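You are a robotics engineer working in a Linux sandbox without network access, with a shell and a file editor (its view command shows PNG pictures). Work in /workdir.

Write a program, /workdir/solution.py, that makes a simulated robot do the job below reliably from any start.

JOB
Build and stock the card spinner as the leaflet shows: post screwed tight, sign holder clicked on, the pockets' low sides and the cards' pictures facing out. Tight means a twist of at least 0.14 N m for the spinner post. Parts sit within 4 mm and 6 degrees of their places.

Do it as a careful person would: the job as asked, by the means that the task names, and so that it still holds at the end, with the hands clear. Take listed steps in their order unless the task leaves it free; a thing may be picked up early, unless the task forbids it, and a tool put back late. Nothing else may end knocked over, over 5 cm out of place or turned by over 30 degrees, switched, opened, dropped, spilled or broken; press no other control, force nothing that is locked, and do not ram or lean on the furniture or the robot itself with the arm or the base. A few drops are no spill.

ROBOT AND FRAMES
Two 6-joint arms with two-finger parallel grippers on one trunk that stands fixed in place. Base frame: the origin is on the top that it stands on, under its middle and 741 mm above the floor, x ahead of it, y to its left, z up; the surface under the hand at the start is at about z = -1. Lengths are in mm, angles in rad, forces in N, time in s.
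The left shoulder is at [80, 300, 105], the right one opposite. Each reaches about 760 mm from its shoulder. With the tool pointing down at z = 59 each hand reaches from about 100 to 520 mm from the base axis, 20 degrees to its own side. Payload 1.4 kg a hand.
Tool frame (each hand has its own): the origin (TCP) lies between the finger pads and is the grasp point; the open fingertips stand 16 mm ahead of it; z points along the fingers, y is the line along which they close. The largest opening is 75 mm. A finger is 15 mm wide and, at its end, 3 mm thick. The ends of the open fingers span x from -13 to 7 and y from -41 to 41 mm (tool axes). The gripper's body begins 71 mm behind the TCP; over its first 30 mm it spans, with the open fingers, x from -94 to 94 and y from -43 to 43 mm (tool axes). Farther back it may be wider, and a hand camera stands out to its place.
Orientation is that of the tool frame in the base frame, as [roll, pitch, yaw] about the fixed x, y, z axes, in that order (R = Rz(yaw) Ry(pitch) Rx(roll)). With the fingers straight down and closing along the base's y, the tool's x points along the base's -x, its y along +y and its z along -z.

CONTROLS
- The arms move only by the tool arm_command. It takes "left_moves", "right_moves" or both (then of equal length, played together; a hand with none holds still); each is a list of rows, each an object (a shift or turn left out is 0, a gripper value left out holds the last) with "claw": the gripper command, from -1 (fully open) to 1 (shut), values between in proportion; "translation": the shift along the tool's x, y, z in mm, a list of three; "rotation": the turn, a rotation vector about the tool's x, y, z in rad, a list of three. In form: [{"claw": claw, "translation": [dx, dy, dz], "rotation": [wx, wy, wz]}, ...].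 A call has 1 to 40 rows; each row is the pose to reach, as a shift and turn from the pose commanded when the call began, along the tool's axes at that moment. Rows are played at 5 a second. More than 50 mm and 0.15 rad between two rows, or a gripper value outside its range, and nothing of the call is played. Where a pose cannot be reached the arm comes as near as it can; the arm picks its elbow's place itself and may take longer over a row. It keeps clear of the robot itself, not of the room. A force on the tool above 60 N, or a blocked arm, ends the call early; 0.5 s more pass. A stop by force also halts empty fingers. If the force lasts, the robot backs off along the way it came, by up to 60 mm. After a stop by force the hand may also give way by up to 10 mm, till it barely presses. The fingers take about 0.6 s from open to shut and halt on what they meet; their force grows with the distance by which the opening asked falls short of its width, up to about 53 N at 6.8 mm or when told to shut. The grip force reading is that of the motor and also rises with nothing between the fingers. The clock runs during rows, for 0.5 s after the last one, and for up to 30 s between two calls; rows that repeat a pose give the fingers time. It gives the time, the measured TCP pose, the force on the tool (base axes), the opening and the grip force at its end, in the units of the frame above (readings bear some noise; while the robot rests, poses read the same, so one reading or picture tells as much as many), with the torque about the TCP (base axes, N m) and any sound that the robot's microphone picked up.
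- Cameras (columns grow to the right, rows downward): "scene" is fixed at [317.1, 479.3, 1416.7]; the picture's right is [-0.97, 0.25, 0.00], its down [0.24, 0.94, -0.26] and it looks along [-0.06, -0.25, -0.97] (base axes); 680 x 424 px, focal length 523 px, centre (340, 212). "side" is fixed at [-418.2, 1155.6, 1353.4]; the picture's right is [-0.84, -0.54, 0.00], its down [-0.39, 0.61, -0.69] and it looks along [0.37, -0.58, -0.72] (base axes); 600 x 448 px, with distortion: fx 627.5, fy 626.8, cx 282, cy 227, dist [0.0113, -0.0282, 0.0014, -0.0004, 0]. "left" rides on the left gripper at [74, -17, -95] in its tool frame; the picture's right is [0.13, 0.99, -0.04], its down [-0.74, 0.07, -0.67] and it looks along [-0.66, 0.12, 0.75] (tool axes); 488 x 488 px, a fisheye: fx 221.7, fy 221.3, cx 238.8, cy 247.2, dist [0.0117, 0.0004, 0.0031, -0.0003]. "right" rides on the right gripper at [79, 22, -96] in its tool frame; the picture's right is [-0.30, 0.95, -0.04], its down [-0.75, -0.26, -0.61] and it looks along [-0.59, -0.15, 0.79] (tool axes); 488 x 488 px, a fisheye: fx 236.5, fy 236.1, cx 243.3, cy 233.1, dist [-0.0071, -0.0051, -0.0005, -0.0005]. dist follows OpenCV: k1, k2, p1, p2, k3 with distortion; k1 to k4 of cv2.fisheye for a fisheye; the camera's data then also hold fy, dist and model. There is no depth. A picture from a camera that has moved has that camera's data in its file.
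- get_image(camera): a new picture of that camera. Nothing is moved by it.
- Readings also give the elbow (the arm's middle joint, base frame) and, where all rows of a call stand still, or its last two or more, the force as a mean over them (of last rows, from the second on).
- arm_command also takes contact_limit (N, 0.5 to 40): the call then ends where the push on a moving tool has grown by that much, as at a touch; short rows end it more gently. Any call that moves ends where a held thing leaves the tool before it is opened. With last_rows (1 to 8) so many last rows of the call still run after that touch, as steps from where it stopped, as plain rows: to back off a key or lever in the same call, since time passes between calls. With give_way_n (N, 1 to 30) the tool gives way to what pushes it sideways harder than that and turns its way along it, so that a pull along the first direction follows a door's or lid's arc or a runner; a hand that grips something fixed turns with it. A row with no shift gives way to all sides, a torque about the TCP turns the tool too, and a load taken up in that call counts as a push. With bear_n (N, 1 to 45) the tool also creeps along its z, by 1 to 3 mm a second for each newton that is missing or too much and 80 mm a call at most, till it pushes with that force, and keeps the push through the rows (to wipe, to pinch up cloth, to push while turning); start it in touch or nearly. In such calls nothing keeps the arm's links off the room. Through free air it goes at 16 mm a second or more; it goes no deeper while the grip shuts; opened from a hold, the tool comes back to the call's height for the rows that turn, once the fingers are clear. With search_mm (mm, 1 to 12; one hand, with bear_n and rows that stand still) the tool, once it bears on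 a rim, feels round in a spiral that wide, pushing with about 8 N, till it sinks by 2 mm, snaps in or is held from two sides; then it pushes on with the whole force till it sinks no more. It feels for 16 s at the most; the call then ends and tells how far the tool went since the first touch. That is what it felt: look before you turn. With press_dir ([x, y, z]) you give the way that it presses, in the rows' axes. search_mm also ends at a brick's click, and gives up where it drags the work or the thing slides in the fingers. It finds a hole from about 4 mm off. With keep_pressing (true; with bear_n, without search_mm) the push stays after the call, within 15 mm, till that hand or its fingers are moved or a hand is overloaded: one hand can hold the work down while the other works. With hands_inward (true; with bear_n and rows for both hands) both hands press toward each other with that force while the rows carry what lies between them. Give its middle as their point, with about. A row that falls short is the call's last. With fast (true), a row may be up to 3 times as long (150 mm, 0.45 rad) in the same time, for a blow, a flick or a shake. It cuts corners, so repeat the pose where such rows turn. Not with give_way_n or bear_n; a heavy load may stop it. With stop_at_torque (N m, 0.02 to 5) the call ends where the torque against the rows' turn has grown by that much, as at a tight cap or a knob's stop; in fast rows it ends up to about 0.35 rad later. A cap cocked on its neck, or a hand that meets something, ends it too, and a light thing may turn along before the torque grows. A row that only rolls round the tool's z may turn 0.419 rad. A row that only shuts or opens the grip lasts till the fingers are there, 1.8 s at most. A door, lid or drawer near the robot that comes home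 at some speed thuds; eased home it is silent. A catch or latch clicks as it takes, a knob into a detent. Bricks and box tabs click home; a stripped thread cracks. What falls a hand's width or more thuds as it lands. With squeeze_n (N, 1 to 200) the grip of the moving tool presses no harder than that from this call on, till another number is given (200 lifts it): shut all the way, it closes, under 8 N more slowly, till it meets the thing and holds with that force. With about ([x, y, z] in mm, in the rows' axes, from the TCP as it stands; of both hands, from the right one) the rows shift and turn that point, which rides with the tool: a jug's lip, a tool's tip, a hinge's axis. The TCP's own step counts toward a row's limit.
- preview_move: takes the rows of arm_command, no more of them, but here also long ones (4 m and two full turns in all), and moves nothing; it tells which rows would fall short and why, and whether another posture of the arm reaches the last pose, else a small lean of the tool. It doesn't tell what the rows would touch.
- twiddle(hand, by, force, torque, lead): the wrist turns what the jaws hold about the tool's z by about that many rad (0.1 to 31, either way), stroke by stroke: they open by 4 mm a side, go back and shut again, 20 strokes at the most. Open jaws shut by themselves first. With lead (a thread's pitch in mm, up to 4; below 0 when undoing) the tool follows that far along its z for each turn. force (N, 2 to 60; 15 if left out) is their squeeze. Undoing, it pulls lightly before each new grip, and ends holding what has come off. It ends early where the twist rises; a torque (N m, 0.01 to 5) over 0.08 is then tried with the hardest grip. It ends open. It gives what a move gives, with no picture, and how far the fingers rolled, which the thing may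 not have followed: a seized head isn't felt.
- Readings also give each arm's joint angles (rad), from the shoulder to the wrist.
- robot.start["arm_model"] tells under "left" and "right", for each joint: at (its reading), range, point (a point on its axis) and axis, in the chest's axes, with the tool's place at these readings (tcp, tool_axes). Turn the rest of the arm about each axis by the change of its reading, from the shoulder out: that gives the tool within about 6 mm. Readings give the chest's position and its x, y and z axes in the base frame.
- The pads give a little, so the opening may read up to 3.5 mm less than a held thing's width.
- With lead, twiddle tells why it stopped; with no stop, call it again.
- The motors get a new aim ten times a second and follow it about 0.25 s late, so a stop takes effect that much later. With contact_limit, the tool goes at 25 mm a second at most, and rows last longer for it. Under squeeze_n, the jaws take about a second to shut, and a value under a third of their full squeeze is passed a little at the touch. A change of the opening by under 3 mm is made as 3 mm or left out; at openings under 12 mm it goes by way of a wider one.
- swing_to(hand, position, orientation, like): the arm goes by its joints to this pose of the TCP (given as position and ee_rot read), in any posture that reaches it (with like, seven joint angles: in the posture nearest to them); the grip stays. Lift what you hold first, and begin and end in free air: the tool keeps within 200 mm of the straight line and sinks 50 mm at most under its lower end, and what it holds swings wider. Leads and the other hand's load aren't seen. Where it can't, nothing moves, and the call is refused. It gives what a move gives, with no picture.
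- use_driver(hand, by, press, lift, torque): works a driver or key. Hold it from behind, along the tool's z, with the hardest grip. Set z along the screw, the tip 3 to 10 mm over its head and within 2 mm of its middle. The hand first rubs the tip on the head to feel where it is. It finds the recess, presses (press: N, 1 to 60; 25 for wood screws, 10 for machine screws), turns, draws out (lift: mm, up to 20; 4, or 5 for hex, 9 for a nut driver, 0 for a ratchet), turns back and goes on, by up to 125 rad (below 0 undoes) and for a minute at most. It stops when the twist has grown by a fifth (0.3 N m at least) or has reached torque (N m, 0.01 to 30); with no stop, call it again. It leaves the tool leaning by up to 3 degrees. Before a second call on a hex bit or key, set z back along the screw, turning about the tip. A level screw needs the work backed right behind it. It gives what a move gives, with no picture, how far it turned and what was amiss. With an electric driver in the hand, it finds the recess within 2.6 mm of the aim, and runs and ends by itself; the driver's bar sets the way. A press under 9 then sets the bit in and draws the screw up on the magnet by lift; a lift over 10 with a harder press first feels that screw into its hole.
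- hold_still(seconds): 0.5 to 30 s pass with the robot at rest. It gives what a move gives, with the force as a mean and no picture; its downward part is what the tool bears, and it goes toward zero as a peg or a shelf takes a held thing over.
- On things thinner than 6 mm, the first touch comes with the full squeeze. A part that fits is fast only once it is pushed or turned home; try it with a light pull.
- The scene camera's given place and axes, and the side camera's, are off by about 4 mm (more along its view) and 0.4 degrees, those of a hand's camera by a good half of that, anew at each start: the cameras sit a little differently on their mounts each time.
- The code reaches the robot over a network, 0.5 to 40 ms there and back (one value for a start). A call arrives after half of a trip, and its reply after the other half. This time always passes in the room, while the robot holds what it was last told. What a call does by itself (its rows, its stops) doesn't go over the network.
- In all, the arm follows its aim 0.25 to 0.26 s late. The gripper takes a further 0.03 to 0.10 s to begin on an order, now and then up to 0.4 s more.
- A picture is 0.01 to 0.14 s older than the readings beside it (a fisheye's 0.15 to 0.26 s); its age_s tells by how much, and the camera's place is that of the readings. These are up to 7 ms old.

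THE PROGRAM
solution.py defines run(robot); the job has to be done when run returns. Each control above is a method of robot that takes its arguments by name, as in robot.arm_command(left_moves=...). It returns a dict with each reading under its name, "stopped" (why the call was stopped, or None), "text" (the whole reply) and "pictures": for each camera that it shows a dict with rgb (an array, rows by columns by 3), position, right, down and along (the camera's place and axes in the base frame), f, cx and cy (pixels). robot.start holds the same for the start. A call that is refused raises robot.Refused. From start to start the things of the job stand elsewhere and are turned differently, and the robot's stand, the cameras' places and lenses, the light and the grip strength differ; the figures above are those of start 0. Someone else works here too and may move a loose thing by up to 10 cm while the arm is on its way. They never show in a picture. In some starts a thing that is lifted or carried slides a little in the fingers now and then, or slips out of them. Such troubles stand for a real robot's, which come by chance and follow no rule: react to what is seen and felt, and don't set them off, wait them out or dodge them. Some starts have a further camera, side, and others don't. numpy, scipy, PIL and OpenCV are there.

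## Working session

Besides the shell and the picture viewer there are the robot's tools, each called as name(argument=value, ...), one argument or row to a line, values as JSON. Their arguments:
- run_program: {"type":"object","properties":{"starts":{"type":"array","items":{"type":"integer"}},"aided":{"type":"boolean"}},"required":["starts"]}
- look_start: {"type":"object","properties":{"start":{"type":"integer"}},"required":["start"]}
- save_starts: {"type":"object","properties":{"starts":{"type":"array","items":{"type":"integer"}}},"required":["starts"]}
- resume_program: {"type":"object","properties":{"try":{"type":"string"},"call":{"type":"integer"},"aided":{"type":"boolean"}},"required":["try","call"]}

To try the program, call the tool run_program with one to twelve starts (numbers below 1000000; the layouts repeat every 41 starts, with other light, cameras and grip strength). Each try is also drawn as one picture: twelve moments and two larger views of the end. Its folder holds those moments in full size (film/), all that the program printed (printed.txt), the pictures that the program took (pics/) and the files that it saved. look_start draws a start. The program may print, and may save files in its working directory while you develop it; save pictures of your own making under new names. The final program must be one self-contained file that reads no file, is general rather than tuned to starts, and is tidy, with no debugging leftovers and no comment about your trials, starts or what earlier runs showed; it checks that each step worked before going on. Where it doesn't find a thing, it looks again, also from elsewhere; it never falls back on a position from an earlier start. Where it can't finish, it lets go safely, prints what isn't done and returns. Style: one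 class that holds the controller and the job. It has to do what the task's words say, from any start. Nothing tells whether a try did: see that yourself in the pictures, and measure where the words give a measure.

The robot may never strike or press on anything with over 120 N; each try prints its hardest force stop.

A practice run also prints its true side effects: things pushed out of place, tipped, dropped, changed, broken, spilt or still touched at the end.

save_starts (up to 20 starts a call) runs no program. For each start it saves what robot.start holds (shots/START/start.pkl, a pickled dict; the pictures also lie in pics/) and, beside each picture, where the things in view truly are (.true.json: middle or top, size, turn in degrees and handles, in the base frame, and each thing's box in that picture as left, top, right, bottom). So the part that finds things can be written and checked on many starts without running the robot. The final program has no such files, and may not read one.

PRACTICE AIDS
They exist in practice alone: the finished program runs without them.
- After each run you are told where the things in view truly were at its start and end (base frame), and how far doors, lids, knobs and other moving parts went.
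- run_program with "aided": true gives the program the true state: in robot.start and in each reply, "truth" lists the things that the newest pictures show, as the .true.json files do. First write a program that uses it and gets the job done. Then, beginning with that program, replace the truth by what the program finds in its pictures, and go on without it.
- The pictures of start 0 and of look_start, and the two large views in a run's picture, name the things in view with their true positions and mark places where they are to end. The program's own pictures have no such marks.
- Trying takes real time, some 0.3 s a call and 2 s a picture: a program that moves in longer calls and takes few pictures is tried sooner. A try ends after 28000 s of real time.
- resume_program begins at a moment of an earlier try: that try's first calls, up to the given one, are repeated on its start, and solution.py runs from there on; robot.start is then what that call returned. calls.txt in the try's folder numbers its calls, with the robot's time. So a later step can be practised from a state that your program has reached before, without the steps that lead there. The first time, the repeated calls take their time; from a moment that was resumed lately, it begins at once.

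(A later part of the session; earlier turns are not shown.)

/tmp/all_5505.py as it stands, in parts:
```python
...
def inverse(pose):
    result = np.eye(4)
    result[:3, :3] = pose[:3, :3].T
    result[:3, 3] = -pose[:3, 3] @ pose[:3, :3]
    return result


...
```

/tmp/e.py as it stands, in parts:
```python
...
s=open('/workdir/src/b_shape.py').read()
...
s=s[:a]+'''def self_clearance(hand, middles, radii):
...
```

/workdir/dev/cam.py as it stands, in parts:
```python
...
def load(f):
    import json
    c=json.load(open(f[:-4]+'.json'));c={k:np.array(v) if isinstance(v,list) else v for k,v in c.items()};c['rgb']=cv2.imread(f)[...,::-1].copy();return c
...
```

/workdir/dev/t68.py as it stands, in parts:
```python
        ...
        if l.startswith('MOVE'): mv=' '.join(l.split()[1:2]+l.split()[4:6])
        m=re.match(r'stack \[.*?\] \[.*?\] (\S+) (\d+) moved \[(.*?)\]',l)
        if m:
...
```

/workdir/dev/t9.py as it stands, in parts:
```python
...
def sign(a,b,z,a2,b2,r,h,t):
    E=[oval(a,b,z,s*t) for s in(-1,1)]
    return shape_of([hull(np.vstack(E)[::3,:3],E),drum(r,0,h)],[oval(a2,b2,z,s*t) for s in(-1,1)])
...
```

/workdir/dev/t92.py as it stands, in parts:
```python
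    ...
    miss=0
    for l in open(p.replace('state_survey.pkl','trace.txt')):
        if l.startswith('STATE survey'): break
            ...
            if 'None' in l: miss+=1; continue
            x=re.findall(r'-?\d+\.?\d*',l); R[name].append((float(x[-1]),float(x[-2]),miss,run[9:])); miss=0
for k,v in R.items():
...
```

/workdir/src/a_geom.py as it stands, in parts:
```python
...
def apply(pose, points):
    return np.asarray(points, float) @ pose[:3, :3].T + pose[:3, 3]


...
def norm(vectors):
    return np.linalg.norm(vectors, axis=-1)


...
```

run_program(
  starts=[496,500,503,514,517,518,521,523,524,525],
  aided=true,
)

```text
start 496: the program ran to its end; ended at 2346 s after 1351 calls; force stops 0; side effects: none; picture: runs/064_start496/film.png
truly, at the start (base frame, mm): thrust bearing middle [276.0, 191.0, 12.0], turned 67.0 degrees; spinner turntable middle [367.0, 303.0, 25.0], turned -16.0 degrees; oval sign middle [440.0, 176.0, 36.0], turned 16.0 degrees; card pocket middle [237.0, -174.0, 38.0], turned 87.0 degrees; sleeved greeting middle [234.0, -273.0, 67.0], turned -93.0 degrees; card pocket middle [277.0, -176.0, 38.0], turned 87.0 degrees; sleeved greeting middle [275.0, -275.0, 67.0], turned -93.0 degrees; card pocket middle [318.0, -179.0, 38.0], turned 88.0 degrees; sleeved greeting middle [315.0, -278.0, 67.0], turned -93.0 degrees; card pocket middle [359.0, -181.0, 38.0], turned 87.0 degrees; sleeved greeting middle [356.0, -280.0, 67.0], turned -93.0 degrees; card pocket middle [399.0, -183.0, 38.0], turned 87.0 degrees; sleeved greeting middle [396.0, -282.0, 67.0], turned -93.0 degrees; spinner post middle [375.0, 193.0, 59.0], turned -59.0 degrees; sign holder middle [324.0, 183.0, 21.0], turned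 145.0 degrees; turntable board middle [362.0, 271.0, 10.0], turned -99.0 degrees
truly, at the end (base frame, mm): thrust bearing middle [391.0, -23.0, 22.0], turned -117.0 degrees; spinner turntable middle [392.0, -23.0, 43.0], turned 166.0 degrees; oval sign middle [392.0, -23.0, 197.0], turned -45.0 degrees; card pocket middle [417.0, -87.0, 63.0], turned 22.0 degrees; sleeved greeting middle [409.0, 46.0, 96.0], turned 166.0 degrees; card pocket middle [408.0, 44.0, 63.0], turned 166.0 degrees; sleeved greeting middle [418.0, -89.0, 96.0], turned 22.0 degrees; card pocket middle [339.0, -67.0, 63.0], turned -50.0 degrees; sleeved greeting middle [463.0, -17.0, 96.0], turned 94.0 degrees; card pocket middle [334.0, 13.0, 63.0], turned -122.0 degrees; sleeved greeting middle [338.0, -70.0, 96.0], turned -50.0 degrees; card pocket middle [460.0, -18.0, 63.0], turned 94.0 degrees; sleeved greeting middle [334.0, 12.0, 96.0], turned -122.0 degrees; spinner post middle [392.0, -23.0, 115.0], turned 47.0 degrees; sign holder middle [392.0, -23.0, 171.0], turned 130.0 degrees; tea towel middle [256.0, -576.0, 21.0], its own corners [[251.0, -704.0, 1.0], [310.0, -568.0, 2.0], [235.0, -483.0, 1.0], [158.0, -639.0, 1.0]], 22% lying open
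Looking again: the bearing is not home yet.
The spinner is built and stocked.

start 500: the program ran to its end; ended at 623 s after 356 calls; force stops 0; side effects: none; picture: runs/064_start500/film.png
truly, at the start (base frame, mm): thrust bearing middle [200.0, 410.0, 11.0], turned -67.0 degrees; spinner turntable middle [264.0, 540.0, 24.0], turned -69.0 degrees; oval sign middle [352.0, 454.0, 35.0], turned 87.0 degrees; card pocket middle [201.0, 48.0, 37.0], turned 93.0 degrees; sleeved greeting middle [202.0, -51.0, 66.0], turned -87.0 degrees; card pocket middle [242.0, 50.0, 37.0], turned 93.0 degrees; sleeved greeting middle [243.0, -49.0, 66.0], turned -87.0 degrees; card pocket middle [283.0, 52.0, 37.0], turned 93.0 degrees; sleeved greeting middle [284.0, -48.0, 66.0], turned -87.0 degrees; card pocket middle [323.0, 54.0, 37.0], turned -86.0 degrees; sleeved greeting middle [325.0, -46.0, 66.0], turned -87.0 degrees; card pocket middle [364.0, 56.0, 37.0], turned 93.0 degrees; sleeved greeting middle [366.0, -44.0, 66.0], turned -87.0 degrees; spinner post middle [320.0, 405.0, 58.0], turned 114.0 degrees; sign holder middle [249.0, 413.0, 20.0], turned 36.0 degrees; turntable board middle [266.0, 508.0, 10.0], turned -86.0 degrees
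truly, at the end (base frame, mm): thrust bearing middle [320.0, 218.0, 60.0], turned -33.0 degrees; spinner turntable middle [264.0, 540.0, 24.0], turned -69.0 degrees; oval sign middle [352.0, 454.0, 35.0], turned 87.0 degrees; card pocket middle [201.0, 48.0, 37.0], turned 93.0 degrees; sleeved greeting middle [202.0, -51.0, 66.0], turned -87.0 degrees; card pocket middle [242.0, 50.0, 37.0], turned 93.0 degrees; sleeved greeting middle [243.0, -49.0, 66.0], turned -87.0 degrees; card pocket middle [283.0, 52.0, 37.0], turned 93.0 degrees; sleeved greeting middle [284.0, -48.0, 66.0], turned -87.0 degrees; card pocket middle [323.0, 54.0, 37.0], turned -86.0 degrees; sleeved greeting middle [325.0, -46.0, 66.0], turned -87.0 degrees; card pocket middle [364.0, 56.0, 37.0], turned 93.0 degrees; sleeved greeting middle [366.0, -44.0, 66.0], turned -87.0 degrees; spinner post middle [320.0, 405.0, 58.0], turned 114.0 degrees; sign holder middle [249.0, 413.0, 20.0], turned 36.0 degrees; tea towel middle [270.0, -343.0, 20.0], its own corners [[279.0, -471.0, 0.0], [322.0, -329.0, 1.0], [238.0, -253.0, 0.0], [179.0, -417.0, 0.0]], 22% lying open
Looking again: the bearing is not home yet.
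Looking again: the bearing is not home yet.
Looking again: the bearing is not home yet.
Looking again: the bearing is not home yet.
Stopping: the bearing is not home yet.
Not done: the bearing on the foot, the turntable on the bearing, the post screwed tight, the pockets in their slots, the cards in the pockets, the holder clicked on, the sign in its holder.

start 503: the program ran to its end; ended at 1999 s after 1103 calls; force stops 0; side effects: none; picture: runs/064_start503/film.png
truly, at the start (base frame, mm): thrust bearing middle [195.0, 355.0, 13.0], turned 149.0 degrees; spinner turntable middle [293.0, 479.0, 26.0], turned -32.0 degrees; oval sign middle [360.0, 339.0, 38.0], turned 82.0 degrees; card pocket middle [253.0, -48.0, 41.0], turned 97.0 degrees; sleeved greeting middle [263.0, -156.0, 72.0], turned -83.0 degrees; card pocket middle [297.0, -42.0, 41.0], turned -82.0 degrees; sleeved greeting middle [307.0, -150.0, 72.0], turned -83.0 degrees; card pocket middle [342.0, -37.0, 41.0], turned 97.0 degrees; sleeved greeting middle [352.0, -145.0, 72.0], turned -83.0 degrees; card pocket middle [386.0, -31.0, 41.0], turned -83.0 degrees; sleeved greeting middle [396.0, -140.0, 72.0], turned -83.0 degrees; card pocket middle [430.0, -26.0, 41.0], turned 97.0 degrees; sleeved greeting middle [440.0, -134.0, 72.0], turned -83.0 degrees; spinner post middle [317.0, 346.0, 64.0], turned 85.0 degrees; sign holder middle [248.0, 347.0, 22.0], turned -94.0 degrees; spinner foot middle [387.0, 182.0, 40.0], turned -52.0 degrees
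truly, at the end (base frame, mm): thrust bearing middle [387.0, 182.0, 24.0], turned 48.0 degrees; spinner turntable middle [388.0, 182.0, 47.0], turned -12.0 degrees; oval sign middle [388.0, 182.0, 216.0], turned -15.0 degrees; card pocket middle [453.0, 144.0, 68.0], turned 60.0 degrees; sleeved greeting middle [446.0, 233.0, 104.0], turned 132.0 degrees; card pocket middle [357.0, 251.0, 68.0], turned -156.0 degrees; sleeved greeting middle [357.0, 250.0, 104.0], turned -155.0 degrees; card pocket middle [444.0, 232.0, 68.0], turned 132.0 degrees; sleeved greeting middle [455.0, 142.0, 104.0], turned 60.0 degrees; card pocket middle [313.0, 175.0, 68.0], turned -84.0 degrees; sleeved greeting middle [373.0, 116.0, 104.0], turned -12.0 degrees; card pocket middle [373.0, 112.0, 68.0], turned -12.0 degrees; sleeved greeting middle [312.0, 175.0, 104.0], turned -84.0 degrees; spinner post middle [388.0, 182.0, 125.0], turned -162.0 degrees; sign holder middle [388.0, 182.0, 187.0], turned -154.0 degrees; turntable board middle [288.0, 444.0, 11.0], turned -98.0 degrees
The spinner is built and stocked.

start 514: the program ran to its end; ended at 2236 s after 1155 calls; force stops 0; side effects: none; picture: runs/064_start514/film.png
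truly, at the start (base frame, mm): thrust bearing middle [255.0, 143.0, 12.0], turned -146.0 degrees; spinner turntable middle [353.0, 261.0, 26.0], turned 173.0 degrees; oval sign middle [411.0, 136.0, 38.0], turned 85.0 degrees; card pocket middle [210.0, -232.0, 40.0], turned 78.0 degrees; sleeved greeting middle [186.0, -335.0, 71.0], turned -102.0 degrees; card pocket middle [253.0, -241.0, 40.0], turned 78.0 degrees; sleeved greeting middle [228.0, -344.0, 71.0], turned -102.0 degrees; card pocket middle [295.0, -250.0, 40.0], turned -100.0 degrees; sleeved greeting middle [271.0, -353.0, 71.0], turned -102.0 degrees; card pocket middle [338.0, -258.0, 40.0], turned 78.0 degrees; sleeved greeting middle [314.0, -361.0, 71.0], turned -102.0 degrees; card pocket middle [381.0, -267.0, 40.0], turned 78.0 degrees; sleeved greeting middle [356.0, -370.0, 71.0], turned -102.0 degrees; spinner post middle [342.0, 114.0, 62.0], turned 47.0 degrees; sign holder middle [306.0, 134.0, 21.0], turned 89.0 degrees; turntable board middle [347.0, 227.0, 11.0], turned -100.0 degrees
truly, at the end (base frame, mm): thrust bearing middle [373.0, -68.0, 23.0], turned 155.0 degrees; spinner turntable middle [373.0, -68.0, 46.0], turned 146.0 degrees; oval sign middle [373.0, -68.0, 211.0], turned 135.0 degrees; card pocket middle [444.0, -87.0, 67.0], turned 74.0 degrees; sleeved greeting middle [376.0, -141.0, 102.0], turned 2.0 degrees; card pocket middle [376.0, -141.0, 67.0], turned 2.0 degrees; sleeved greeting middle [414.0, -4.0, 102.0], turned 146.0 degrees; card pocket middle [304.0, -94.0, 67.0], turned -70.0 degrees; sleeved greeting middle [303.0, -94.0, 102.0], turned -69.0 degrees; card pocket middle [413.0, -6.0, 67.0], turned 146.0 degrees; sleeved greeting middle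 [328.0, -10.0, 102.0], turned -141.0 degrees; card pocket middle [327.0, -11.0, 67.0], turned -141.0 degrees; sleeved greeting middle [444.0, -87.0, 102.0], turned 74.0 degrees; spinner post middle [373.0, -68.0, 123.0], turned -83.0 degrees; sign holder middle [373.0, -68.0, 183.0], turned 61.0 degrees; tea towel middle [195.0, -617.0, 20.0], its own corners [[183.0, -744.0, 0.0], [249.0, -612.0, 1.0], [179.0, -523.0, 0.0], [93.0, -675.0, 0.0]], 22% lying open
The spinner is built and stocked.

start 517: the program ran to its end; ended at 2160 s after 1189 calls; force stops 0; side effects: none; picture: runs/064_start517/film.png
truly, at the start (base frame, mm): thrust bearing middle [268.0, 94.0, 9.0], turned 96.0 degrees; spinner turntable middle [352.0, 226.0, 23.0], turned 18.0 degrees; oval sign middle [437.0, 72.0, 35.0], turned 39.0 degrees; card pocket middle [228.0, -285.0, 37.0], turned 84.0 degrees; sleeved greeting middle [213.0, -391.0, 68.0], turned -96.0 degrees; card pocket middle [272.0, -290.0, 37.0], turned 84.0 degrees; sleeved greeting middle [257.0, -396.0, 68.0], turned -96.0 degrees; card pocket middle [316.0, -295.0, 37.0], turned 84.0 degrees; sleeved greeting middle [301.0, -401.0, 68.0], turned -96.0 degrees; card pocket middle [360.0, -299.0, 37.0], turned 84.0 degrees; sleeved greeting middle [345.0, -406.0, 68.0], turned -96.0 degrees; card pocket middle [404.0, -304.0, 37.0], turned 84.0 degrees; sleeved greeting middle [388.0, -410.0, 68.0], turned -96.0 degrees; spinner post middle [358.0, 73.0, 60.0], turned 107.0 degrees; sign holder middle [321.0, 92.0, 18.0], turned -115.0 degrees; tea towel middle [242.0, -686.0, 17.0], its own corners [[234.0, -814.0, -4.0], [296.0, -679.0, -2.0], [223.0, -593.0, -4.0], [142.0, -748.0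, -4.0]], 22% lying open
truly, at the end (base frame, mm): thrust bearing middle [405.0, -123.0, 20.0], turned 49.0 degrees; spinner turntable middle [405.0, -124.0, 43.0], turned -12.0 degrees; oval sign middle [405.0, -123.0, 210.0], turned 29.0 degrees; card pocket middle [390.0, -196.0, 64.0], turned -12.0 degrees; sleeved greeting middle [329.0, -133.0, 100.0], turned -84.0 degrees; card pocket middle [470.0, -160.0, 64.0], turned 61.0 degrees; sleeved greeting middle [373.0, -54.0, 100.0], turned -156.0 degrees; card pocket middle [374.0, -56.0, 64.0], turned -156.0 degrees; sleeved greeting middle [460.0, -73.0, 100.0], turned 132.0 degrees; card pocket middle [331.0, -132.0, 64.0], turned -84.0 degrees; sleeved greeting middle [469.0, -159.0, 100.0], turned 61.0 degrees; card pocket middle [460.0, -74.0, 64.0], turned 132.0 degrees; sleeved greeting middle [389.0, -196.0, 100.0], turned -11.0 degrees; spinner post middle [405.0, -123.0, 121.0], turned 80.0 degrees; sign holder middle [405.0, -123.0, 182.0], turned -145.0 degrees; yellow t-shirt middle [346.0, 500.0, 24.0], its own corners (two of the hem, then the upper outer ends) [[370.0, 546.0, -3.0], [360.0, 481.0, -3.0], [361.0, 413.0, -3.0], [314.0, 568.0, -3.0]], the middle of its top edge [328.0, 446.0, 18.0], 20% lying open
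Looking again: the holder is not home yet.
The spinner is built and stocked.

start 518: the program ran to its end; ended at 2098 s after 1171 calls; force stops 0; side effects: none; picture: runs/064_start518/film.png
truly, at the start (base frame, mm): thrust bearing middle [214.0, 153.0, 8.0], turned -134.0 degrees; spinner turntable middle [286.0, 261.0, 21.0], turned 154.0 degrees; oval sign middle [374.0, 119.0, 33.0], turned 56.0 degrees; card pocket middle [233.0, -238.0, 35.0], turned 92.0 degrees; sleeved greeting middle [234.0, -344.0, 66.0], turned -88.0 degrees; card pocket middle [276.0, -236.0, 35.0], turned 92.0 degrees; sleeved greeting middle [278.0, -342.0, 66.0], turned -88.0 degrees; card pocket middle [320.0, -234.0, 35.0], turned 92.0 degrees; sleeved greeting middle [321.0, -340.0, 66.0], turned -88.0 degrees; card pocket middle [363.0, -232.0, 35.0], turned 92.0 degrees; sleeved greeting middle [365.0, -338.0, 66.0], turned -88.0 degrees; card pocket middle [407.0, -231.0, 35.0], turned 92.0 degrees; sleeved greeting middle [408.0, -336.0, 66.0], turned -88.0 degrees; spinner post middle [313.0, 113.0, 58.0], turned 60.0 degrees; sign holder middle [265.0, 127.0, 17.0], turned -166.0 degrees; pocket rack middle [322.0, -286.0, 8.0], turned -88.0 degrees
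truly, at the end (base frame, mm): thrust bearing middle [336.0, -2.0, 19.0], turned 168.0 degrees; spinner turntable middle [336.0, -2.0, 41.0], turned 148.0 degrees; oval sign middle [336.0, -2.0, 206.0], turned 135.0 degrees; card pocket middle [407.0, -20.0, 62.0], turned 76.0 degrees; sleeved greeting middle [339.0, -75.0, 97.0], turned 5.0 degrees; card pocket middle [341.0, -75.0, 62.0], turned 4.0 degrees; sleeved greeting middle [407.0, -21.0, 97.0], turned 77.0 degrees; card pocket middle [268.0, -30.0, 62.0], turned -68.0 degrees; sleeved greeting middle [289.0, 54.0, 97.0], turned -140.0 degrees; card pocket middle [374.0, 60.0, 62.0], turned 148.0 degrees; sleeved greeting middle [267.0, -30.0, 97.0], turned -68.0 degrees; card pocket middle [289.0, 54.0, 62.0], turned -140.0 degrees; sleeved greeting middle [374.0, 60.0, 97.0], turned 148.0 degrees; spinner post middle [336.0, -2.0, 118.0], turned 167.0 degrees; sign holder middle [336.0, -2.0, 178.0], turned -151.0 degrees; yellow t-shirt middle [267.0, 563.0, 23.0], its own corners (two of the hem, then the upper outer ends) [[285.0, 612.0, -4.0], [282.0, 546.0, -4.0], [291.0, 479.0, -4.0], [227.0, 627.0, -4.0]], the middle of its top edge [254.0, 508.0, 17.0], 20% lying open
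The spinner is built and stocked.

start 521: the program ran to its end; ended at 2147 s after 1217 calls; force stops 0; side effects: none; picture: runs/064_start521/film.png
truly, at the start (base frame, mm): thrust bearing middle [230.0, 64.0, 4.0], turned -148.0 degrees; spinner turntable middle [272.0, 207.0, 17.0], turned 125.0 degrees; oval sign middle [392.0, 101.0, 29.0], turned 101.0 degrees; card pocket middle [311.0, -291.0, 31.0], turned 103.0 degrees; sleeved greeting middle [331.0, -391.0, 61.0], turned -77.0 degrees; card pocket middle [352.0, -281.0, 31.0], turned 104.0 degrees; sleeved greeting middle [372.0, -381.0, 61.0], turned -77.0 degrees; card pocket middle [393.0, -271.0, 31.0], turned -76.0 degrees; sleeved greeting middle [413.0, -372.0, 61.0], turned -77.0 degrees; card pocket middle [434.0, -262.0, 31.0], turned 103.0 degrees; sleeved greeting middle [454.0, -362.0, 61.0], turned -77.0 degrees; card pocket middle [475.0, -252.0, 31.0], turned 103.0 degrees; sleeved greeting middle [495.0, -352.0, 61.0], turned -77.0 degrees; spinner post middle [349.0, 86.0, 53.0], turned 117.0 degrees; sign holder middle [279.0, 76.0, 13.0], turned 51.0 degrees; turntable board middle [280.0, 174.0, 2.0], turned -76.0 degrees
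truly, at the end (base frame, mm): thrust bearing middle [413.0, -85.0, 15.0], turned -164.0 degrees; spinner turntable middle [413.0, -85.0, 36.0], turned 145.0 degrees; oval sign middle [413.0, -85.0, 196.0], turned 135.0 degrees; card pocket middle [414.0, -156.0, 56.0], turned 1.0 degrees; sleeved greeting middle [344.0, -110.0, 90.0], turned -71.0 degrees; card pocket middle [346.0, -108.0, 56.0], turned -71.0 degrees; sleeved greeting middle [368.0, -26.0, 90.0], turned -143.0 degrees; card pocket middle [480.0, -105.0, 56.0], turned 73.0 degrees; sleeved greeting middle [454.0, -26.0, 91.0], turned 145.0 degrees; card pocket middle [370.0, -28.0, 56.0], turned -143.0 degrees; sleeved greeting middle [480.0, -104.0, 91.0], turned 73.0 degrees; card pocket middle [453.0, -27.0, 56.0], turned 145.0 degrees; sleeved greeting middle [413.0, -155.0, 91.0], turned 1.0 degrees; spinner post middle [413.0, -85.0, 111.0], turned -161.0 degrees; sign holder middle [413.0, -85.0, 169.0], turned 21.0 degrees; yellow t-shirt middle [188.0, 491.0, 20.0], its own corners (two of the hem, then the upper outer ends) [[196.0, 542.0, -7.0], [206.0, 477.0, -8.0], [228.0, 413.0, -8.0], [136.0, 546.0, -8.0]], the middle of its top edge [186.0, 434.0, 13.0], 20% lying open
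Looking again: the holder is not home yet.
The spinner is built and stocked.

start 523: the program ran to its end; ended at 2075 s after 1187 calls; force stops 0; side effects: none; picture: runs/064_start523/film.png
truly, at the start (base frame, mm): thrust bearing middle [146.0, 414.0, 12.0], turned -136.0 degrees; spinner turntable middle [225.0, 561.0, 26.0], turned 99.0 degrees; oval sign middle [332.0, 436.0, 39.0], turned -88.0 degrees; card pocket middle [188.0, 58.0, 42.0], turned 95.0 degrees; sleeved greeting middle [195.0, -56.0, 75.0], turned -85.0 degrees; card pocket middle [235.0, 62.0, 42.0], turned 95.0 degrees; sleeved greeting middle [242.0, -52.0, 75.0], turned -85.0 degrees; card pocket middle [282.0, 67.0, 42.0], turned 95.0 degrees; sleeved greeting middle [289.0, -48.0, 75.0], turned -85.0 degrees; card pocket middle [329.0, 71.0, 42.0], turned 95.0 degrees; sleeved greeting middle [336.0, -44.0, 75.0], turned -85.0 degrees; card pocket middle [376.0, 75.0, 42.0], turned 95.0 degrees; sleeved greeting middle [383.0, -40.0, 75.0], turned -85.0 degrees; spinner post middle [269.0, 407.0, 66.0], turned 114.0 degrees; sign holder middle [202.0, 415.0, 22.0], turned 159.0 degrees; turntable board middle [226.0, 523.0, 10.0], turned -88.0 degrees
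truly, at the end (base frame, mm): thrust bearing middle [361.0, 252.0, 24.0], turned 179.0 degrees; spinner turntable middle [361.0, 251.0, 48.0], turned 26.0 degrees; oval sign middle [361.0, 251.0, 227.0], turned -15.0 degrees; card pocket middle [374.0, 330.0, 71.0], turned 170.0 degrees; sleeved greeting middle [375.0, 332.0, 109.0], turned 171.0 degrees; card pocket middle [304.0, 196.0, 71.0], turned -46.0 degrees; sleeved greeting middle [290.0, 287.0, 109.0], turned -118.0 degrees; card pocket middle [290.0, 288.0, 71.0], turned -118.0 degrees; sleeved greeting middle [441.0, 264.0, 109.0], turned 98.0 degrees; card pocket middle [396.0, 180.0, 71.0], turned 27.0 degrees; sleeved greeting middle [397.0, 181.0, 109.0], turned 28.0 degrees; card pocket middle [439.0, 263.0, 71.0], turned 98.0 degrees; sleeved greeting middle [304.0, 195.0, 109.0], turned -46.0 degrees; spinner post middle [361.0, 252.0, 131.0], turned 1.0 degrees; sign holder middle [361.0, 252.0, 196.0], turned 68.0 degrees; tea towel middle [279.0, -343.0, 19.0], its own corners [[292.0, -470.0, -2.0], [331.0, -327.0, 0.0], [245.0, -254.0, -2.0], [190.0, -420.0, -2.0]], 22% lying open
The spinner is built and stocked.

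start 524: the program ran to its end; ended at 1933 s after 1094 calls; force stops 0; side effects: none; picture: runs/064_start524/film.png
truly, at the start (base frame, mm): thrust bearing middle [178.0, 424.0, 11.0], turned -80.0 degrees; spinner turntable middle [237.0, 580.0, 26.0], turned -30.0 degrees; oval sign middle [362.0, 465.0, 39.0], turned 168.0 degrees; card pocket middle [203.0, 77.0, 41.0], turned 93.0 degrees; sleeved greeting middle [205.0, -38.0, 75.0], turned -87.0 degrees; card pocket middle [250.0, 79.0, 41.0], turned 93.0 degrees; sleeved greeting middle [252.0, -36.0, 75.0], turned -87.0 degrees; card pocket middle [298.0, 81.0, 41.0], turned 93.0 degrees; sleeved greeting middle [299.0, -34.0, 75.0], turned -87.0 degrees; card pocket middle [345.0, 83.0, 41.0], turned 93.0 degrees; sleeved greeting middle [346.0, -32.0, 75.0], turned -87.0 degrees; card pocket middle [392.0, 85.0, 41.0], turned 93.0 degrees; sleeved greeting middle [393.0, -30.0, 75.0], turned -87.0 degrees; spinner post middle [292.0, 423.0, 66.0], turned -27.0 degrees; sign holder middle [234.0, 433.0, 21.0], turned 167.0 degrees; turntable board middle [243.0, 543.0, 9.0], turned -81.0 degrees
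truly, at the end (base frame, mm): thrust bearing middle [307.0, 302.0, 23.0], turned -72.0 degrees; spinner turntable middle [307.0, 302.0, 47.0], turned 24.0 degrees; oval sign middle [307.0, 302.0, 226.0], turned -180.0 degrees; card pocket middle [323.0, 380.0, 70.0], turned 168.0 degrees; sleeved greeting middle [324.0, 383.0, 108.0], turned 167.0 degrees; card pocket middle [238.0, 343.0, 70.0], turned -120.0 degrees; sleeved greeting middle [236.0, 344.0, 108.0], turned -120.0 degrees; card pocket middle [247.0, 250.0, 70.0], turned -47.0 degrees; sleeved greeting middle [387.0, 312.0, 108.0], turned 96.0 degrees; card pocket middle [339.0, 230.0, 70.0], turned 25.0 degrees; sleeved greeting middle [339.0, 228.0, 108.0], turned 24.0 degrees; card pocket middle [385.0, 311.0, 70.0], turned 96.0 degrees; sleeved greeting middle [248.0, 250.0, 108.0], turned -47.0 degrees; spinner post middle [307.0, 302.0, 131.0], turned -82.0 degrees; sign holder middle [307.0, 302.0, 196.0], turned -148.0 degrees; tea towel middle [301.0, -331.0, 18.0], its own corners [[319.0, -457.0, -2.0], [352.0, -313.0, -1.0], [263.0, -243.0, -2.0], [215.0, -411.0, -2.0]], 22% lying open
The spinner is built and stocked.

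start 525: the program ran to its end; ended at 2178 s after 1279 calls; force stops 0; side effects: none; picture: runs/064_start525/film.png
truly, at the start (base frame, mm): thrust bearing middle [185.0, 365.0, 7.0], turned -60.0 degrees; spinner turntable middle [228.0, 518.0, 20.0], turned -93.0 degrees; oval sign middle [333.0, 415.0, 31.0], turned 101.0 degrees; card pocket middle [214.0, 13.0, 33.0], turned 101.0 degrees; sleeved greeting middle [231.0, -86.0, 63.0], turned -79.0 degrees; card pocket middle [255.0, 21.0, 33.0], turned 101.0 degrees; sleeved greeting middle [271.0, -78.0, 63.0], turned -79.0 degrees; card pocket middle [295.0, 30.0, 33.0], turned 101.0 degrees; sleeved greeting middle [312.0, -70.0, 63.0], turned -79.0 degrees; card pocket middle [336.0, 38.0, 33.0], turned 101.0 degrees; sleeved greeting middle [353.0, -62.0, 63.0], turned -79.0 degrees; card pocket middle [376.0, 46.0, 33.0], turned 101.0 degrees; sleeved greeting middle [393.0, -53.0, 63.0], turned -79.0 degrees; spinner post middle [270.0, 395.0, 55.0], turned -83.0 degrees; sign holder middle [379.0, 386.0, 7.0], turned -169.0 degrees; spinner foot middle [355.0, 232.0, 33.0], turned -121.0 degrees
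truly, at the end (base frame, mm): thrust bearing middle [368.0, 216.0, 18.0], turned 0.0 degrees; spinner turntable middle [368.0, 216.0, 39.0], turned 134.0 degrees; oval sign middle [368.0, 216.0, 195.0], turned 165.0 degrees; card pocket middle [418.0, 265.0, 59.0], turned 134.0 degrees; sleeved greeting middle [419.0, 266.0, 92.0], turned 134.0 degrees; card pocket middle [337.0, 278.0, 59.0], turned -154.0 degrees; sleeved greeting middle [336.0, 279.0, 92.0], turned -154.0 degrees; card pocket middle [299.0, 206.0, 59.0], turned -81.0 degrees; sleeved greeting middle [431.0, 182.0, 92.0], turned 62.0 degrees; card pocket middle [356.0, 147.0, 59.0], turned -9.0 degrees; sleeved greeting middle [357.0, 148.0, 92.0], turned -9.0 degrees; card pocket middle [430.0, 184.0, 59.0], turned 62.0 degrees; sleeved greeting middle [298.0, 206.0, 92.0], turned -81.0 degrees; spinner post middle [368.0, 216.0, 112.0], turned -110.0 degrees; sign holder middle [368.0, 216.0, 169.0], turned 175.0 degrees; turntable board middle [231.0, 485.0, 5.0], turned -83.0 degrees
The spinner is built and stocked.
```

```bash
cd /workdir; dev/tt 064_start500 "MOVE|^fit .* bearing|SLID|PECK|HOME|ROCK|DONE|MISHAP|LIFT" 150 | head -48; cat > dev/final.py <<'E'
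"""final state by the last truth of each thing: worst offsets and tilts"""
import sys,glob,pickle,numpy as np
for r in sys.argv[1:]:
  for f in sorted(glob.glob('/workdir/runs/%s*/log.pkl'%r)):
    V=[v for v in pickle.load(open(f,'rb'))['views'] if v['truth']][-8:];T={}
    for v in V:
        for t in v['truth']:
            if 'centre' in t: T[t['name'],round(t['yaw']/20) if t['name'] in('card pocket','sleeved greeting') else 0]=t
    if ('spinner turntable',0) not in T: continue
    c=np.array(T['spinner turntable',0]['centre']);g=lambda n:[t for k,t in T.items() if k[0]==n]
    rad=lambda t:round(float(np.hypot(*(t['centre']-c)[:2])))
    print(f.split('/')[-2],'P',[(rad(t),t['tilt']) for t in g('card pocket')],'C',[(rad(t),t['tilt']) for t in g('sleeved greeting')],'S',[(rad(t),t['tilt']) for n in('oval sign','sign holder','spinner post') for t in g(n)])
E
python3 dev/final.py 064 | tr -d '[](,' | sed 's/)/;/g'
```

```text
fit 10 bearing 14 share 0.62 1002 d -0. -0.1 -0. -0. -0. 0. err -4.8 2.1 -1.4 tilt 0.0/0
MOVE bearing left 0 to foot pitch 0 0. 0. 11. swivel 0 call 110 t 189.0
fit 27 bearing 113 share 0.5 119 d 0.7 0.4 -0.5 -0. 0. 0. err -4.1 2.4 -1.8 tilt 0.0/0
fit 28 bearing 113 share 0.5 0.54 119 d -3. 0.4 -0.7 -0. 0. 0. err -3.7 2.5 -2.1 tilt 0.0/0
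LIFT bearing 0.9 -0.3 3. -0.8 0.4 -1. 
fit 29 bearing 123 125 share 0.44 194 d 0.3 0.2 -0.9 0. 0.8 -0. err -4.6 3. -2.5 tilt 0.9/0
fit 30 bearing 123 125 share 0.36 0.5 198 d -1.5 0.5 -0.2 0. -1. -0. err -4.6 4.2 -3.2 tilt 7.1/0
fit 31 bearing 128 130 share 0.45 199 d -0.8 0.7 1. -0. -0.4 0. err -3.9 4.3 -3.3 tilt 0.2/1
fit 32 bearing 128 130 share 0.34 0.51 210 d -3.8 1.2 -4. -0. -2. 0. err -3.6 7.8 -8.2 tilt 1.8/1
SLID bearing 1.29 1.48 0.4 3.6 -4.9 1.6 -0.4 0. 
fit 33 bearing 134 136 share 0.47 213 d 0.3 -0.1 0.3 0. -1. 0. err -4.6 7.1 -7.9 tilt 1.2/1
fit 34 bearing 134 136 share 0.41 0.53 201 d 1.6 -0.5 -0.3 0.1 -0.3 -0. err -5. 4.2 -2.7 tilt 7.5/1
PECK bearing 0.6 -0.9 0.6 -0.8 39.6 aim 39.49 mouth 46.88
ROCK 38.76 0.57 -0.78 38.76
ROCK 38.61 0.33 -1.04 38.61
ROCK 38.34 0.3 -0.78 38.34
ROCK 38.05 0.8 -0.82 38.05
ROCK 37.7 0.18 -1.09 37.7 
HOME 2. 0.8 29.1 9.66
fit 35 bearing 162 164 share 0.19 173 d 0.5 0.2 0.6 0. -0.1 -0. err -4.6 2.6 -41.7 tilt 0.1/21
fit 36 bearing 162 164 share 0.18 0.44 234 d 1. 0.9 2.5 -0.3 -0.8 0. err -5.2 3.2 -4.7 tilt 0.9/21
DONE bearing 0.44 234 0.44 1. 0.9 37.5 -0.3 -0.8 0. err -4.5 2. -42.2 tilt 0.0/21 set
MISHAP the bearing is not home yet call 164
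MOVE bearing left 0 to foot pitch 0 0. 0. 11. swivel 0 call 186 t 333.6
ROCK 37.02 0.21 0.15 37.02
ROCK 35.74 1.09 0.4 35.74
ROCK 35.62 0.59 0.04 35.62
ROCK 35.49 0.82 0.21 35.49
ROCK 35.45 1.49 0.37 35.45
HOME 1. 0.1 34.3 10.0
fit 37 bearing 211 213 share 0.25 90 d 1.7 -0.3 -2.2 0.1 0.3 0. err -2.9 4.5 -43.2 tilt 0.3/19
fit 38 bearing 211 213 share 0.2 0.45 108 d -2.9 0.4 1.1 -0.2 -0.6 0. err -4.9 0.2 -4.9 tilt 0.6/19
DONE bearing 0.45 108 0.45 -2.9 0.4 36.1 -0.2 -0.6 0. err -3.7 2.9 -41. tilt 0.0/19 set
MISHAP the bearing is not home yet call 213
MOVE bearing left 0 to foot pitch 0 0. 0. 11. swivel 0 call 234 t 418.2
ROCK 35.79 -2.61 -0.3 35.79
ROCK 34.84 -1.12 0.42 34.84
ROCK 33.2 0.82 0.76 33.2 
ROCK 32.66 0.74 0.75 32.66
ROCK 32.08 -1.78 -0.14 32.08
HOME -1.7 0.2 24.9 10.0
fit 39 bearing 258 260 share 0.16 91 d 1.8 0.5 -2.2 -0.1 0.2 0. err -3.9 5.1 -43.4 tilt 0.2/18
fit 40 bearing 258 260 share 0.14 0.38 116 d -2.8 -0.7 2.9 -0.2 -0.4 -0. err -3.9 0.3 -3.3 tilt 0.4/18
DONE bearing 0.38 116 0.38 -2.8 -0.7 37.9 -0.2 -0.4 -0. err -3.9 3.2 -41.2 tilt 0.0/18 set
MISHAP the bearing is not home yet call 260
MOVE bearing left 0 to foot pitch 0 0. 0. 11. swivel 0 call 281 t 498.0
ROCK 37.64 -1.85 -0.36 37.64
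ROCK 37.09 -1.58 -1.22 37.09
064_start496 P 69 0; 69 0; 69 0; 68 0; 68 0; C 71 3; 71 4; 71 3; 72 4; 68 1; S 0 0; 0 0; 0 0;
064_start500 P 494 0; 490 0; C 593 4; S 123 0; 128 0; 146 0;
064_start503 P 75 0; 76 0; 75 0; 75 0; 72 6; C 77 4; 75 0; 78 3; 68 6; 76 0; S 0 0; 0 0; 0 0;
064_start514 P 73 0; 73 0; 74 0; 74 0; 73 0; C 73 0; 76 3; 75 2; 73 0; 73 0; S 0 0; 0 0; 0 0;
064_start517 P 74 0; 74 0; 75 0; 74 0; 74 0; C 77 4; 77 3; 75 0; 73 2; 74 0; S 1 0; 1 0; 1 0;
064_start518 P 73 0; 73 0; 74 0; 73 0; 73 0; C 73 1; 73 0; 73 0; 74 0; 73 0; S 0 0; 0 0; 0 0;
064_start521 P 71 0; 71 0; 70 0; 71 0; 70 0; C 73 4; 74 4; 72 0; 70 2; 70 1; S 0 0; 0 0; 0 0;
064_start523 P 80 0; 79 0; 80 0; 79 0; 79 0; C 82 3; 80 0; 81 2; 79 0; 80 0; S 0 0; 1 0; 1 0;
064_start524 P 80 0; 80 0; 79 0; 79 0; 79 0; C 83 3; 82 2; 81 1; 81 2; 79 0; S 0 0; 0 0; 0 0;
064_start525 P 70 0; 69 0; 70 0; 70 0; 70 0; C 71 3; 71 0; 72 2; 69 2; 71 1; S 0 0; 0 0; 0 0;
```

```bash
cd /workdir; python3 - <<'E'
import pickle,numpy as np
V=[v for v in pickle.load(open('runs/064_start503/log.pkl','rb'))['views'] if v['truth']]
last=None
for v in V:
    P=[(t['centre'],t['yaw'],t['tilt']) for t in v['truth'] if t['name']=='card pocket' and t['tilt']>1]
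    if P!=last and v['call']>480: print(v['call'],v['hand'],P)
    last=P
E
dev/tt 064_start503 "MOVE|SPIN|PECK|HOME|DONE" 130 | sed -n '/MOVE pocket/,/MOVE holder/p' | tail -32; python3 dev/final.py 052 053 059 061 062 | tr -d '[](,' | sed 's/)/;/g' | grep -E "P .*[0-9] [1-9][0-9]*;.* C| [5-9];"
```

```text
854 left [([327.0, 144.0, 68.0], -58.0, 5)]
875 left []
915 left [([327.0, 144.0, 68.0], -58.0, 5)]
939 left [([372.0, 112.0, 68.0], -12.0, 6)]
988 left [([373.0, 112.0, 68.0], -12.0, 6)]
PECK pocket -0.5 0.5 -0.4 1. 5.1 aim 1.6 mouth 10.6
HOME -0.9 -0.8 -0.8 2.15
DONE pocket 0.55 362 0.55 -1.5 0.3 -0.9 0.3 0.8 1.3 err -1.8 0.2 -4. yaw -0 tilt 0.0/0 set
SPIN left pocket 72 72.0
MOVE pocket left 1.26 to turntable pitch 24 -5. 0. 52. swivel 0 call 638 t 1105.4
PECK pocket -0.8 0.0 -0.3 -0.1 3.2 aim 1.6 mouth 10.6
HOME -0.2 0.2 -1.7 2.15
DONE pocket 0.65 209 0.66 -0.2 -0.1 -0.7 -0.1 0.6 0.2 err -2.3 0.6 -3.9 yaw -0 tilt 0.0/0 set
MOVE card left 1.67 to pocket pitch 40 0. 0. 98. swivel 0 call 696 t 1213.0
PECK card 0.2 -0.1 0.7 -0. 21.2 aim 22.24 mouth 28.24
HOME -1.4 0.4 -1. 2.41
DONE card 0.66 157 0.47 0.3 -0.1 0.4 -0. 1.7 -1. err -0.8 1.5 -3.7 yaw 1 tilt 3.0/1 set
MOVE card left 2.33 to pocket pitch 40 0. 0. 98. swivel 0 call 741 t 1304.4
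PECK card 0.9 -1.1 -0.5 -0.2 18.1 aim 22.24 mouth 28.24
HOME -1.9 -0.3 -3.5 2.41
DONE card 0.66 103 0.48 1. -0.1 0.1 -0.5 2.3 0.7 err -2.8 1.8 -5. yaw 1 tilt 3.0/1 set
SPIN left pocket 72 72.0
MOVE card left 2.1 to pocket pitch 40 0. 0. 98. swivel 0 call 815 t 1455.0
PECK card 0.2 0.8 -1. -0.5 20.9 aim 22.24 mouth 28.24
HOME -2.3 -0.9 -1.6 2.41
DONE card 0.5 188 0.55 -1.7 -0.2 0.6 0. 4.8 1. err -6.3 -2. -3.6 yaw 0 tilt 3.0/6 set
SPIN left pocket 72 72.0
MOVE card left 2.28 to pocket pitch 40 0. 0. 98. swivel 0 call 876 t 1577.0
PECK card 1.0 -0.2 -0.2 -1. 18.8 aim 19.24 mouth 28.24
HOME -1.1 -1.2 -1.1 2.41
DONE card 0.38 146 0.43 -2. -1.1 -3.5 0.7 5.4 -0.1 err -6.1 -3. -3.7 yaw 1 tilt 3.0/6 set
SPIN left stocked card 48 48.0
MOVE card left 2.62 to pocket pitch 40 0. 0. 79. swivel 0 call 940 t 1715.2
PECK card 0.7 0.0 0.5 -0.2 21.1 aim 22.24 mouth 28.24
HOME -0. -1.1 -2. 2.41
DONE card 0.53 153 0.52 0.1 -1.2 1.3 0.3 3. -0.6 err 0.9 0.3 -3.4 yaw 0 tilt 3.0/0 set
MOVE holder left 0.66 to post pitch 40 0. 0. 18. swivel 0 call 992 t 1811.6
059_start412 P 80 0; 80 0; 77 4; 79 0; 80 0; C 83 4; 78 2; 80 0; 80 0; 73 4; S 0 0; 0 0; 0 0;
059_start430 P 73 0; 73 0; 70 6; 73 0; 73 0; C 76 4; 73 0; 75 2; 75 1; 67 6; S 1 0; 1 0; 1 0;
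059_start450 P 73 0; 72 0; 75 6; 72 0; 72 0; C 75 2; 75 3; 75 3; 82 10; 74 3; S 47 33; 0 0; 0 0;
061_start474 P 74 6; 78 0; 77 0; 74 6; 77 0; C 80 4; 78 0; 70 6; 80 4; 69 6; S 0 0; 0 0; 0 0;
061_start485 P 69 6; 72 0; 72 0; 72 0; 72 0; C 73 0; 72 0; 64 6; 71 0; 72 0; S 1 0; 1 0; 1 0;
```

```bash
cd /workdir/dev; cat > t98.py <<'E'
from lib import *
import re
# every card insertion: path of the pads in the pocket's frame, and the pocket's true tilt afterwards
rows=[]
for f in sorted(glob.glob('/workdir/runs/059*/log.pkl')+glob.glob('/workdir/runs/06[124]*/log.pkl')):
    d=pickle.load(open(f,'rb'));X=d['extra'];by={v['call']:v for v in d['views']};L=open(f.replace('log.pkl','trace.txt')).read().split('\n')
    seg=[];first={}
    for v in d['views']:
        for t in v['truth'] or []:
            if t['name']=='card pocket' and t['tilt']>3 and 50<t['centre'][2]<75 and v['call']>600: first.setdefault(0,v['call'])
    for l in L:
        if l.startswith('MOVE'): seg=[];mv=l
        seg.append(l)
        if l.startswith('DONE card'):
            i=int([s for s in seg if re.match(r'fit \d+ pocket',s)][-1].split()[1]);P=X[i]['pose']
            j=max(k for k,s in enumerate(seg) if re.match(r'fit \d+ pocket',s))
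            path=[(s.split()[2].split('<')[-1][:6],apply(inverse(P),np.array(re.search(r'\[(.*?)\]',s).group(1).split(),float))) for s in seg[j:] if re.match(r'  \d+ [lr] ',s)]
            call=int(re.findall(r'\[(\d+), (\d+)\]',[s for s in seg if s.startswith('fit')][-1])[0][0])
            c=[t for k in by if abs(k-call)<3 for t in by[k]['truth'] if t['name']=='card pocket' and norm((np.array(t['centre'])-P[:3,3])[:2])<20]
            ct=re.search(r'tilt 3.0/(\d+)',l)
            rows.append((f[14:26],call,c and c[0]['tilt'],ct and int(ct.group(1)),[round(p[0],1) for _,p in path[-9:]],mv.split()[2][0]+mv.split()[7],re.findall(r'-?\d+\.?\d*',l)[7]))
    if first: print(f[14:26],'first tilt',first)
for r in rows:
    if (r[2] or 0)>2 or (r[3] or 0)>4: print(*[str(x).replace('np.float64','').replace('(','').replace(')','') for x in r])
A=np.array([r[4] for r in rows]);print(len(A),'mean',A.mean(0),'\nstd',A.std(0),'\nmin',A.min(0),[n for n,_ in path[-9:]])
E
python3 t98.py
```

```text
059_start411 first tilt {0: 930}
059_start412 first tilt {0: 842}
059_start430 first tilt {0: 1051}
059_start437 first tilt {0: 787}
059_start450 first tilt {0: 1541}
061_start474 first tilt {0: 912}
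061_start485 first tilt {0: 781}
062_start498 first tilt {0: 769}
062_start505 first tilt {0: 1003}
062_start506 first tilt {0: 933}
064_start496 first tilt {0: 1024}
064_start503 first tilt {0: 854}
064_start521 first tilt {0: 867}
059_start411 930 4 4 [-7.2, -7.5, -7.2, -7.9, -6.9, -7.7, -7.5, -7.4, -9.8] r48 -0.9
059_start412 842 5 5 [-7.4, -7.0, -7.4, -8.0, -7.3, -7.9, -7.9, -7.9, -8.6] l40 -2.3
059_start412 1061 4 4 [-7.6, -7.6, -7.7, -7.7, -7.7, -7.6, -7.7, -7.7, -11.3] r40 -1.6
059_start430 1051 6 5 [-6.7, -6.8, -7.0, -6.7, -6.0, -6.1, -6.8, -6.5, -9.8] r40 -2.4
059_start437 787 5 5 [-6.5, -6.5, -6.0, -6.7, -8.2, -7.3, -7.5, -7.5, -10.9] r32 -1.6
059_start437 987 4 5 [-8.5, -8.7, -8.6, -9.2, -9.0, -9.6, -9.7, -9.7, -10.6] l32 -2.
061_start474 912 6 6 [-7.8, -7.7, -8.0, -8.2, -7.7, -8.0, -8.4, -8.5, -10.7] r40 -2.6
061_start474 978 3 3 [-8.1, -8.2, -8.3, -7.9, -7.5, -7.8, -7.7, -7.7, -10.7] r40 -0.2
061_start474 1045 5 5 [-8.2, -7.7, -7.9, -7.9, -7.5, -7.4, -7.3, -7.3, -10.3] r40 -2.1
061_start485 781 6 5 [-8.5, -8.3, -8.5, -8.6, -9.4, -8.5, -9.0, -9.0, -14.0] r32 -2.4
062_start506 933 4 4 [-7.3, -7.5, -7.5, -7.7, -7.6, -7.5, -7.5, -7.6, -9.4] r40 -1.5
064_start496 1024 5 6 [-6.5, -6.3, -6.5, -6.5, -6.0, -6.3, -6.3, -6.4, -9.5] r24 -2.7
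064_start496 1136 4 4 [-6.6, -6.6, -6.6, -6.9, -6.6, -6.5, -6.4, -6.5, -9.5] r24 -1.5
064_start503 854 5 6 [-7.2, -7.2, -6.9, -7.5, -7.1, -7.2, -7.2, -7.0, -7.5] l40 4.8
064_start503 915 5 6 [-7.1, -7.1, -7.2, -7.0, -6.8, -7.4, -7.3, -7.3, -7.3] l40 5.4
064_start521 867 5 5 [-6.8, -6.8, -6.5, -6.9, -6.3, -6.8, -6.6, -6.8, -7.3] r40 -1.7Traceback (most recent call last):
  File "/workdir/dev/t98.py", line 25, in <module>
    A=np.array([r[4] for r in rows]);print(len(A),'mean',A.mean(0),'\nstd',A.std(0),'\nmin',A.min(0),[n for n,_ in path[-9:]])
ValueError: setting an array element with a sequence. The requested array has an inhomogeneous shape after 1 dimensions. The detected shape was (189,) + inhomogeneous part.
```

```bash
cd /workdir/dev; cat > t99.py <<'E'
import glob,pickle,numpy as np,re
# history of tilted pockets on the turntable, with the step in which it changed
for f in sorted(glob.glob('/workdir/runs/05[239]*/log.pkl')+glob.glob('/workdir/runs/06[124]*/log.pkl')):
    d=pickle.load(open(f,'rb'));ev={};c=0
    for l in open(f.replace('log.pkl','trace.txt')):
        m=re.match(r'  (\d+) [lr] ',l)
        if m: c=int(m.group(1))
        if l.startswith(('MOVE','SPIN')): ev[c]=l.split()[0][0]+':'+l.split()[1 if l[0]=='M' else 2]
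    out=[];last=0
    for v in d['views']:
        T=v['truth'] or [];tt=[t for t in T if t['name']=='spinner turntable']
        if not tt: continue
        P=[t for t in T if t['name']=='card pocket' and np.hypot(*np.subtract(t['centre'],tt[0]['centre'])[:2])<90 and t['centre'][2]<tt[0]['centre'][2]+25]
        if not P or len(P)<getattr(d.setdefault('n',type('x',(),{'n':0})),'n'): continue
        d['n'].n=len(P);r=[np.hypot(*np.subtract(t['centre'],tt[0]['centre'])[:2]) for t in P]
        s=sorted(int(t['tilt']*np.sign(x-np.median(r)+1e-6)) for t,x in zip(P,r) if t['tilt']>1)
        if s!=(last or []): out.append('%d %s %s'%(v['call'],ev[max(k for k in ev if k<v['call']-4)],s))
        last=s
    if out: print(f[14:26],'; '.join(out))
E
python3 t99.py
```

```text
052_start345 526 M:pocket [2]; 570 M:pocket [-2, 2]; 613 M:pocket [-2, 2, 2]; 679 M:pocket []
052_start349 468 M:pocket [2]; 515 M:pocket [-2, 2]; 583 M:pocket []; 602 S:pocket [-2, 2, 2]; 646 M:pocket []
053_start332 886 M:card [-5]; 960 M:card [-6]; 1020 S:stocked []
053_start339 846 M:card [-5]; 867 S:pocket []
053_start361 1002 M:card [-5]; 1021 S:stocked []
053_start362 936 M:card [-5]; 956 S:stocked [-6]; 1019 M:card [-4]; 1133 M:holder []
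053_start366 499 M:pocket [-2, 2]; 543 M:pocket []
059_start411 930 M:card [-4]; 953 S:pocket []
059_start412 553 M:pocket [2]; 595 M:pocket [-2, 2]; 673 M:pocket [-2, 2, 2]; 732 M:pocket []; 842 M:card [-5]; 890 M:card []; 1061 M:card [-4]
059_start430 1051 M:card [-6]
059_start437 787 M:card [-5]; 849 M:card []; 987 M:card [-4]; 1005 S:pocket [-5]; 1054 M:card []
059_start450 1541 M:sign [6]
061_start451 587 M:pocket [-2, 2]; 661 M:pocket [-2, 2, 2]; 728 M:pocket []
061_start458 586 M:pocket [-2, 2]; 639 M:pocket []
061_start466 664 M:pocket [-2, 2]; 672 M:pocket []
061_start472 611 M:pocket [2, 2]; 619 M:pocket []
061_start474 695 M:pocket [-2, -2, 2]; 703 M:pocket []; 912 M:card [-6]; 978 M:card [-6, -3]; 997 S:pocket [-6]; 1043 M:card [-6, -5]; 1098 M:holder [-6, -6]
061_start485 781 M:card [-6]
062_start498 605 M:pocket [2]; 653 M:pocket [-2, 2]; 705 M:pocket [2, 2]; 713 M:pocket []; 769 M:pocket [-7, -6, 2]; 777 M:pocket []
062_start502 576 M:pocket [2]; 620 M:pocket [-2, 2]; 670 M:pocket [-2, 2, 2]; 692 S:pocket []
062_start505 1003 M:card [-5]; 1011 M:card []
062_start506 933 M:card [-4]; 953 S:stocked [-5]; 992 M:card []
062_start511 507 M:pocket [-2, 2]; 548 M:pocket []
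064_start496 761 M:pocket [-2, 2]; 802 M:pocket []; 1024 M:card [-5]; 1077 M:card [-6]; 1097 S:pocket []; 1136 M:card [-4]; 1156 S:pocket []
064_start503 854 M:card [-5]; 875 S:pocket []; 915 M:card [-5]; 939 S:stocked [-6]
064_start518 928 M:card [-2, -2, 2, 2, 2]; 936 M:card []
064_start521 867 M:card [-5]; 886 S:pocket []
```

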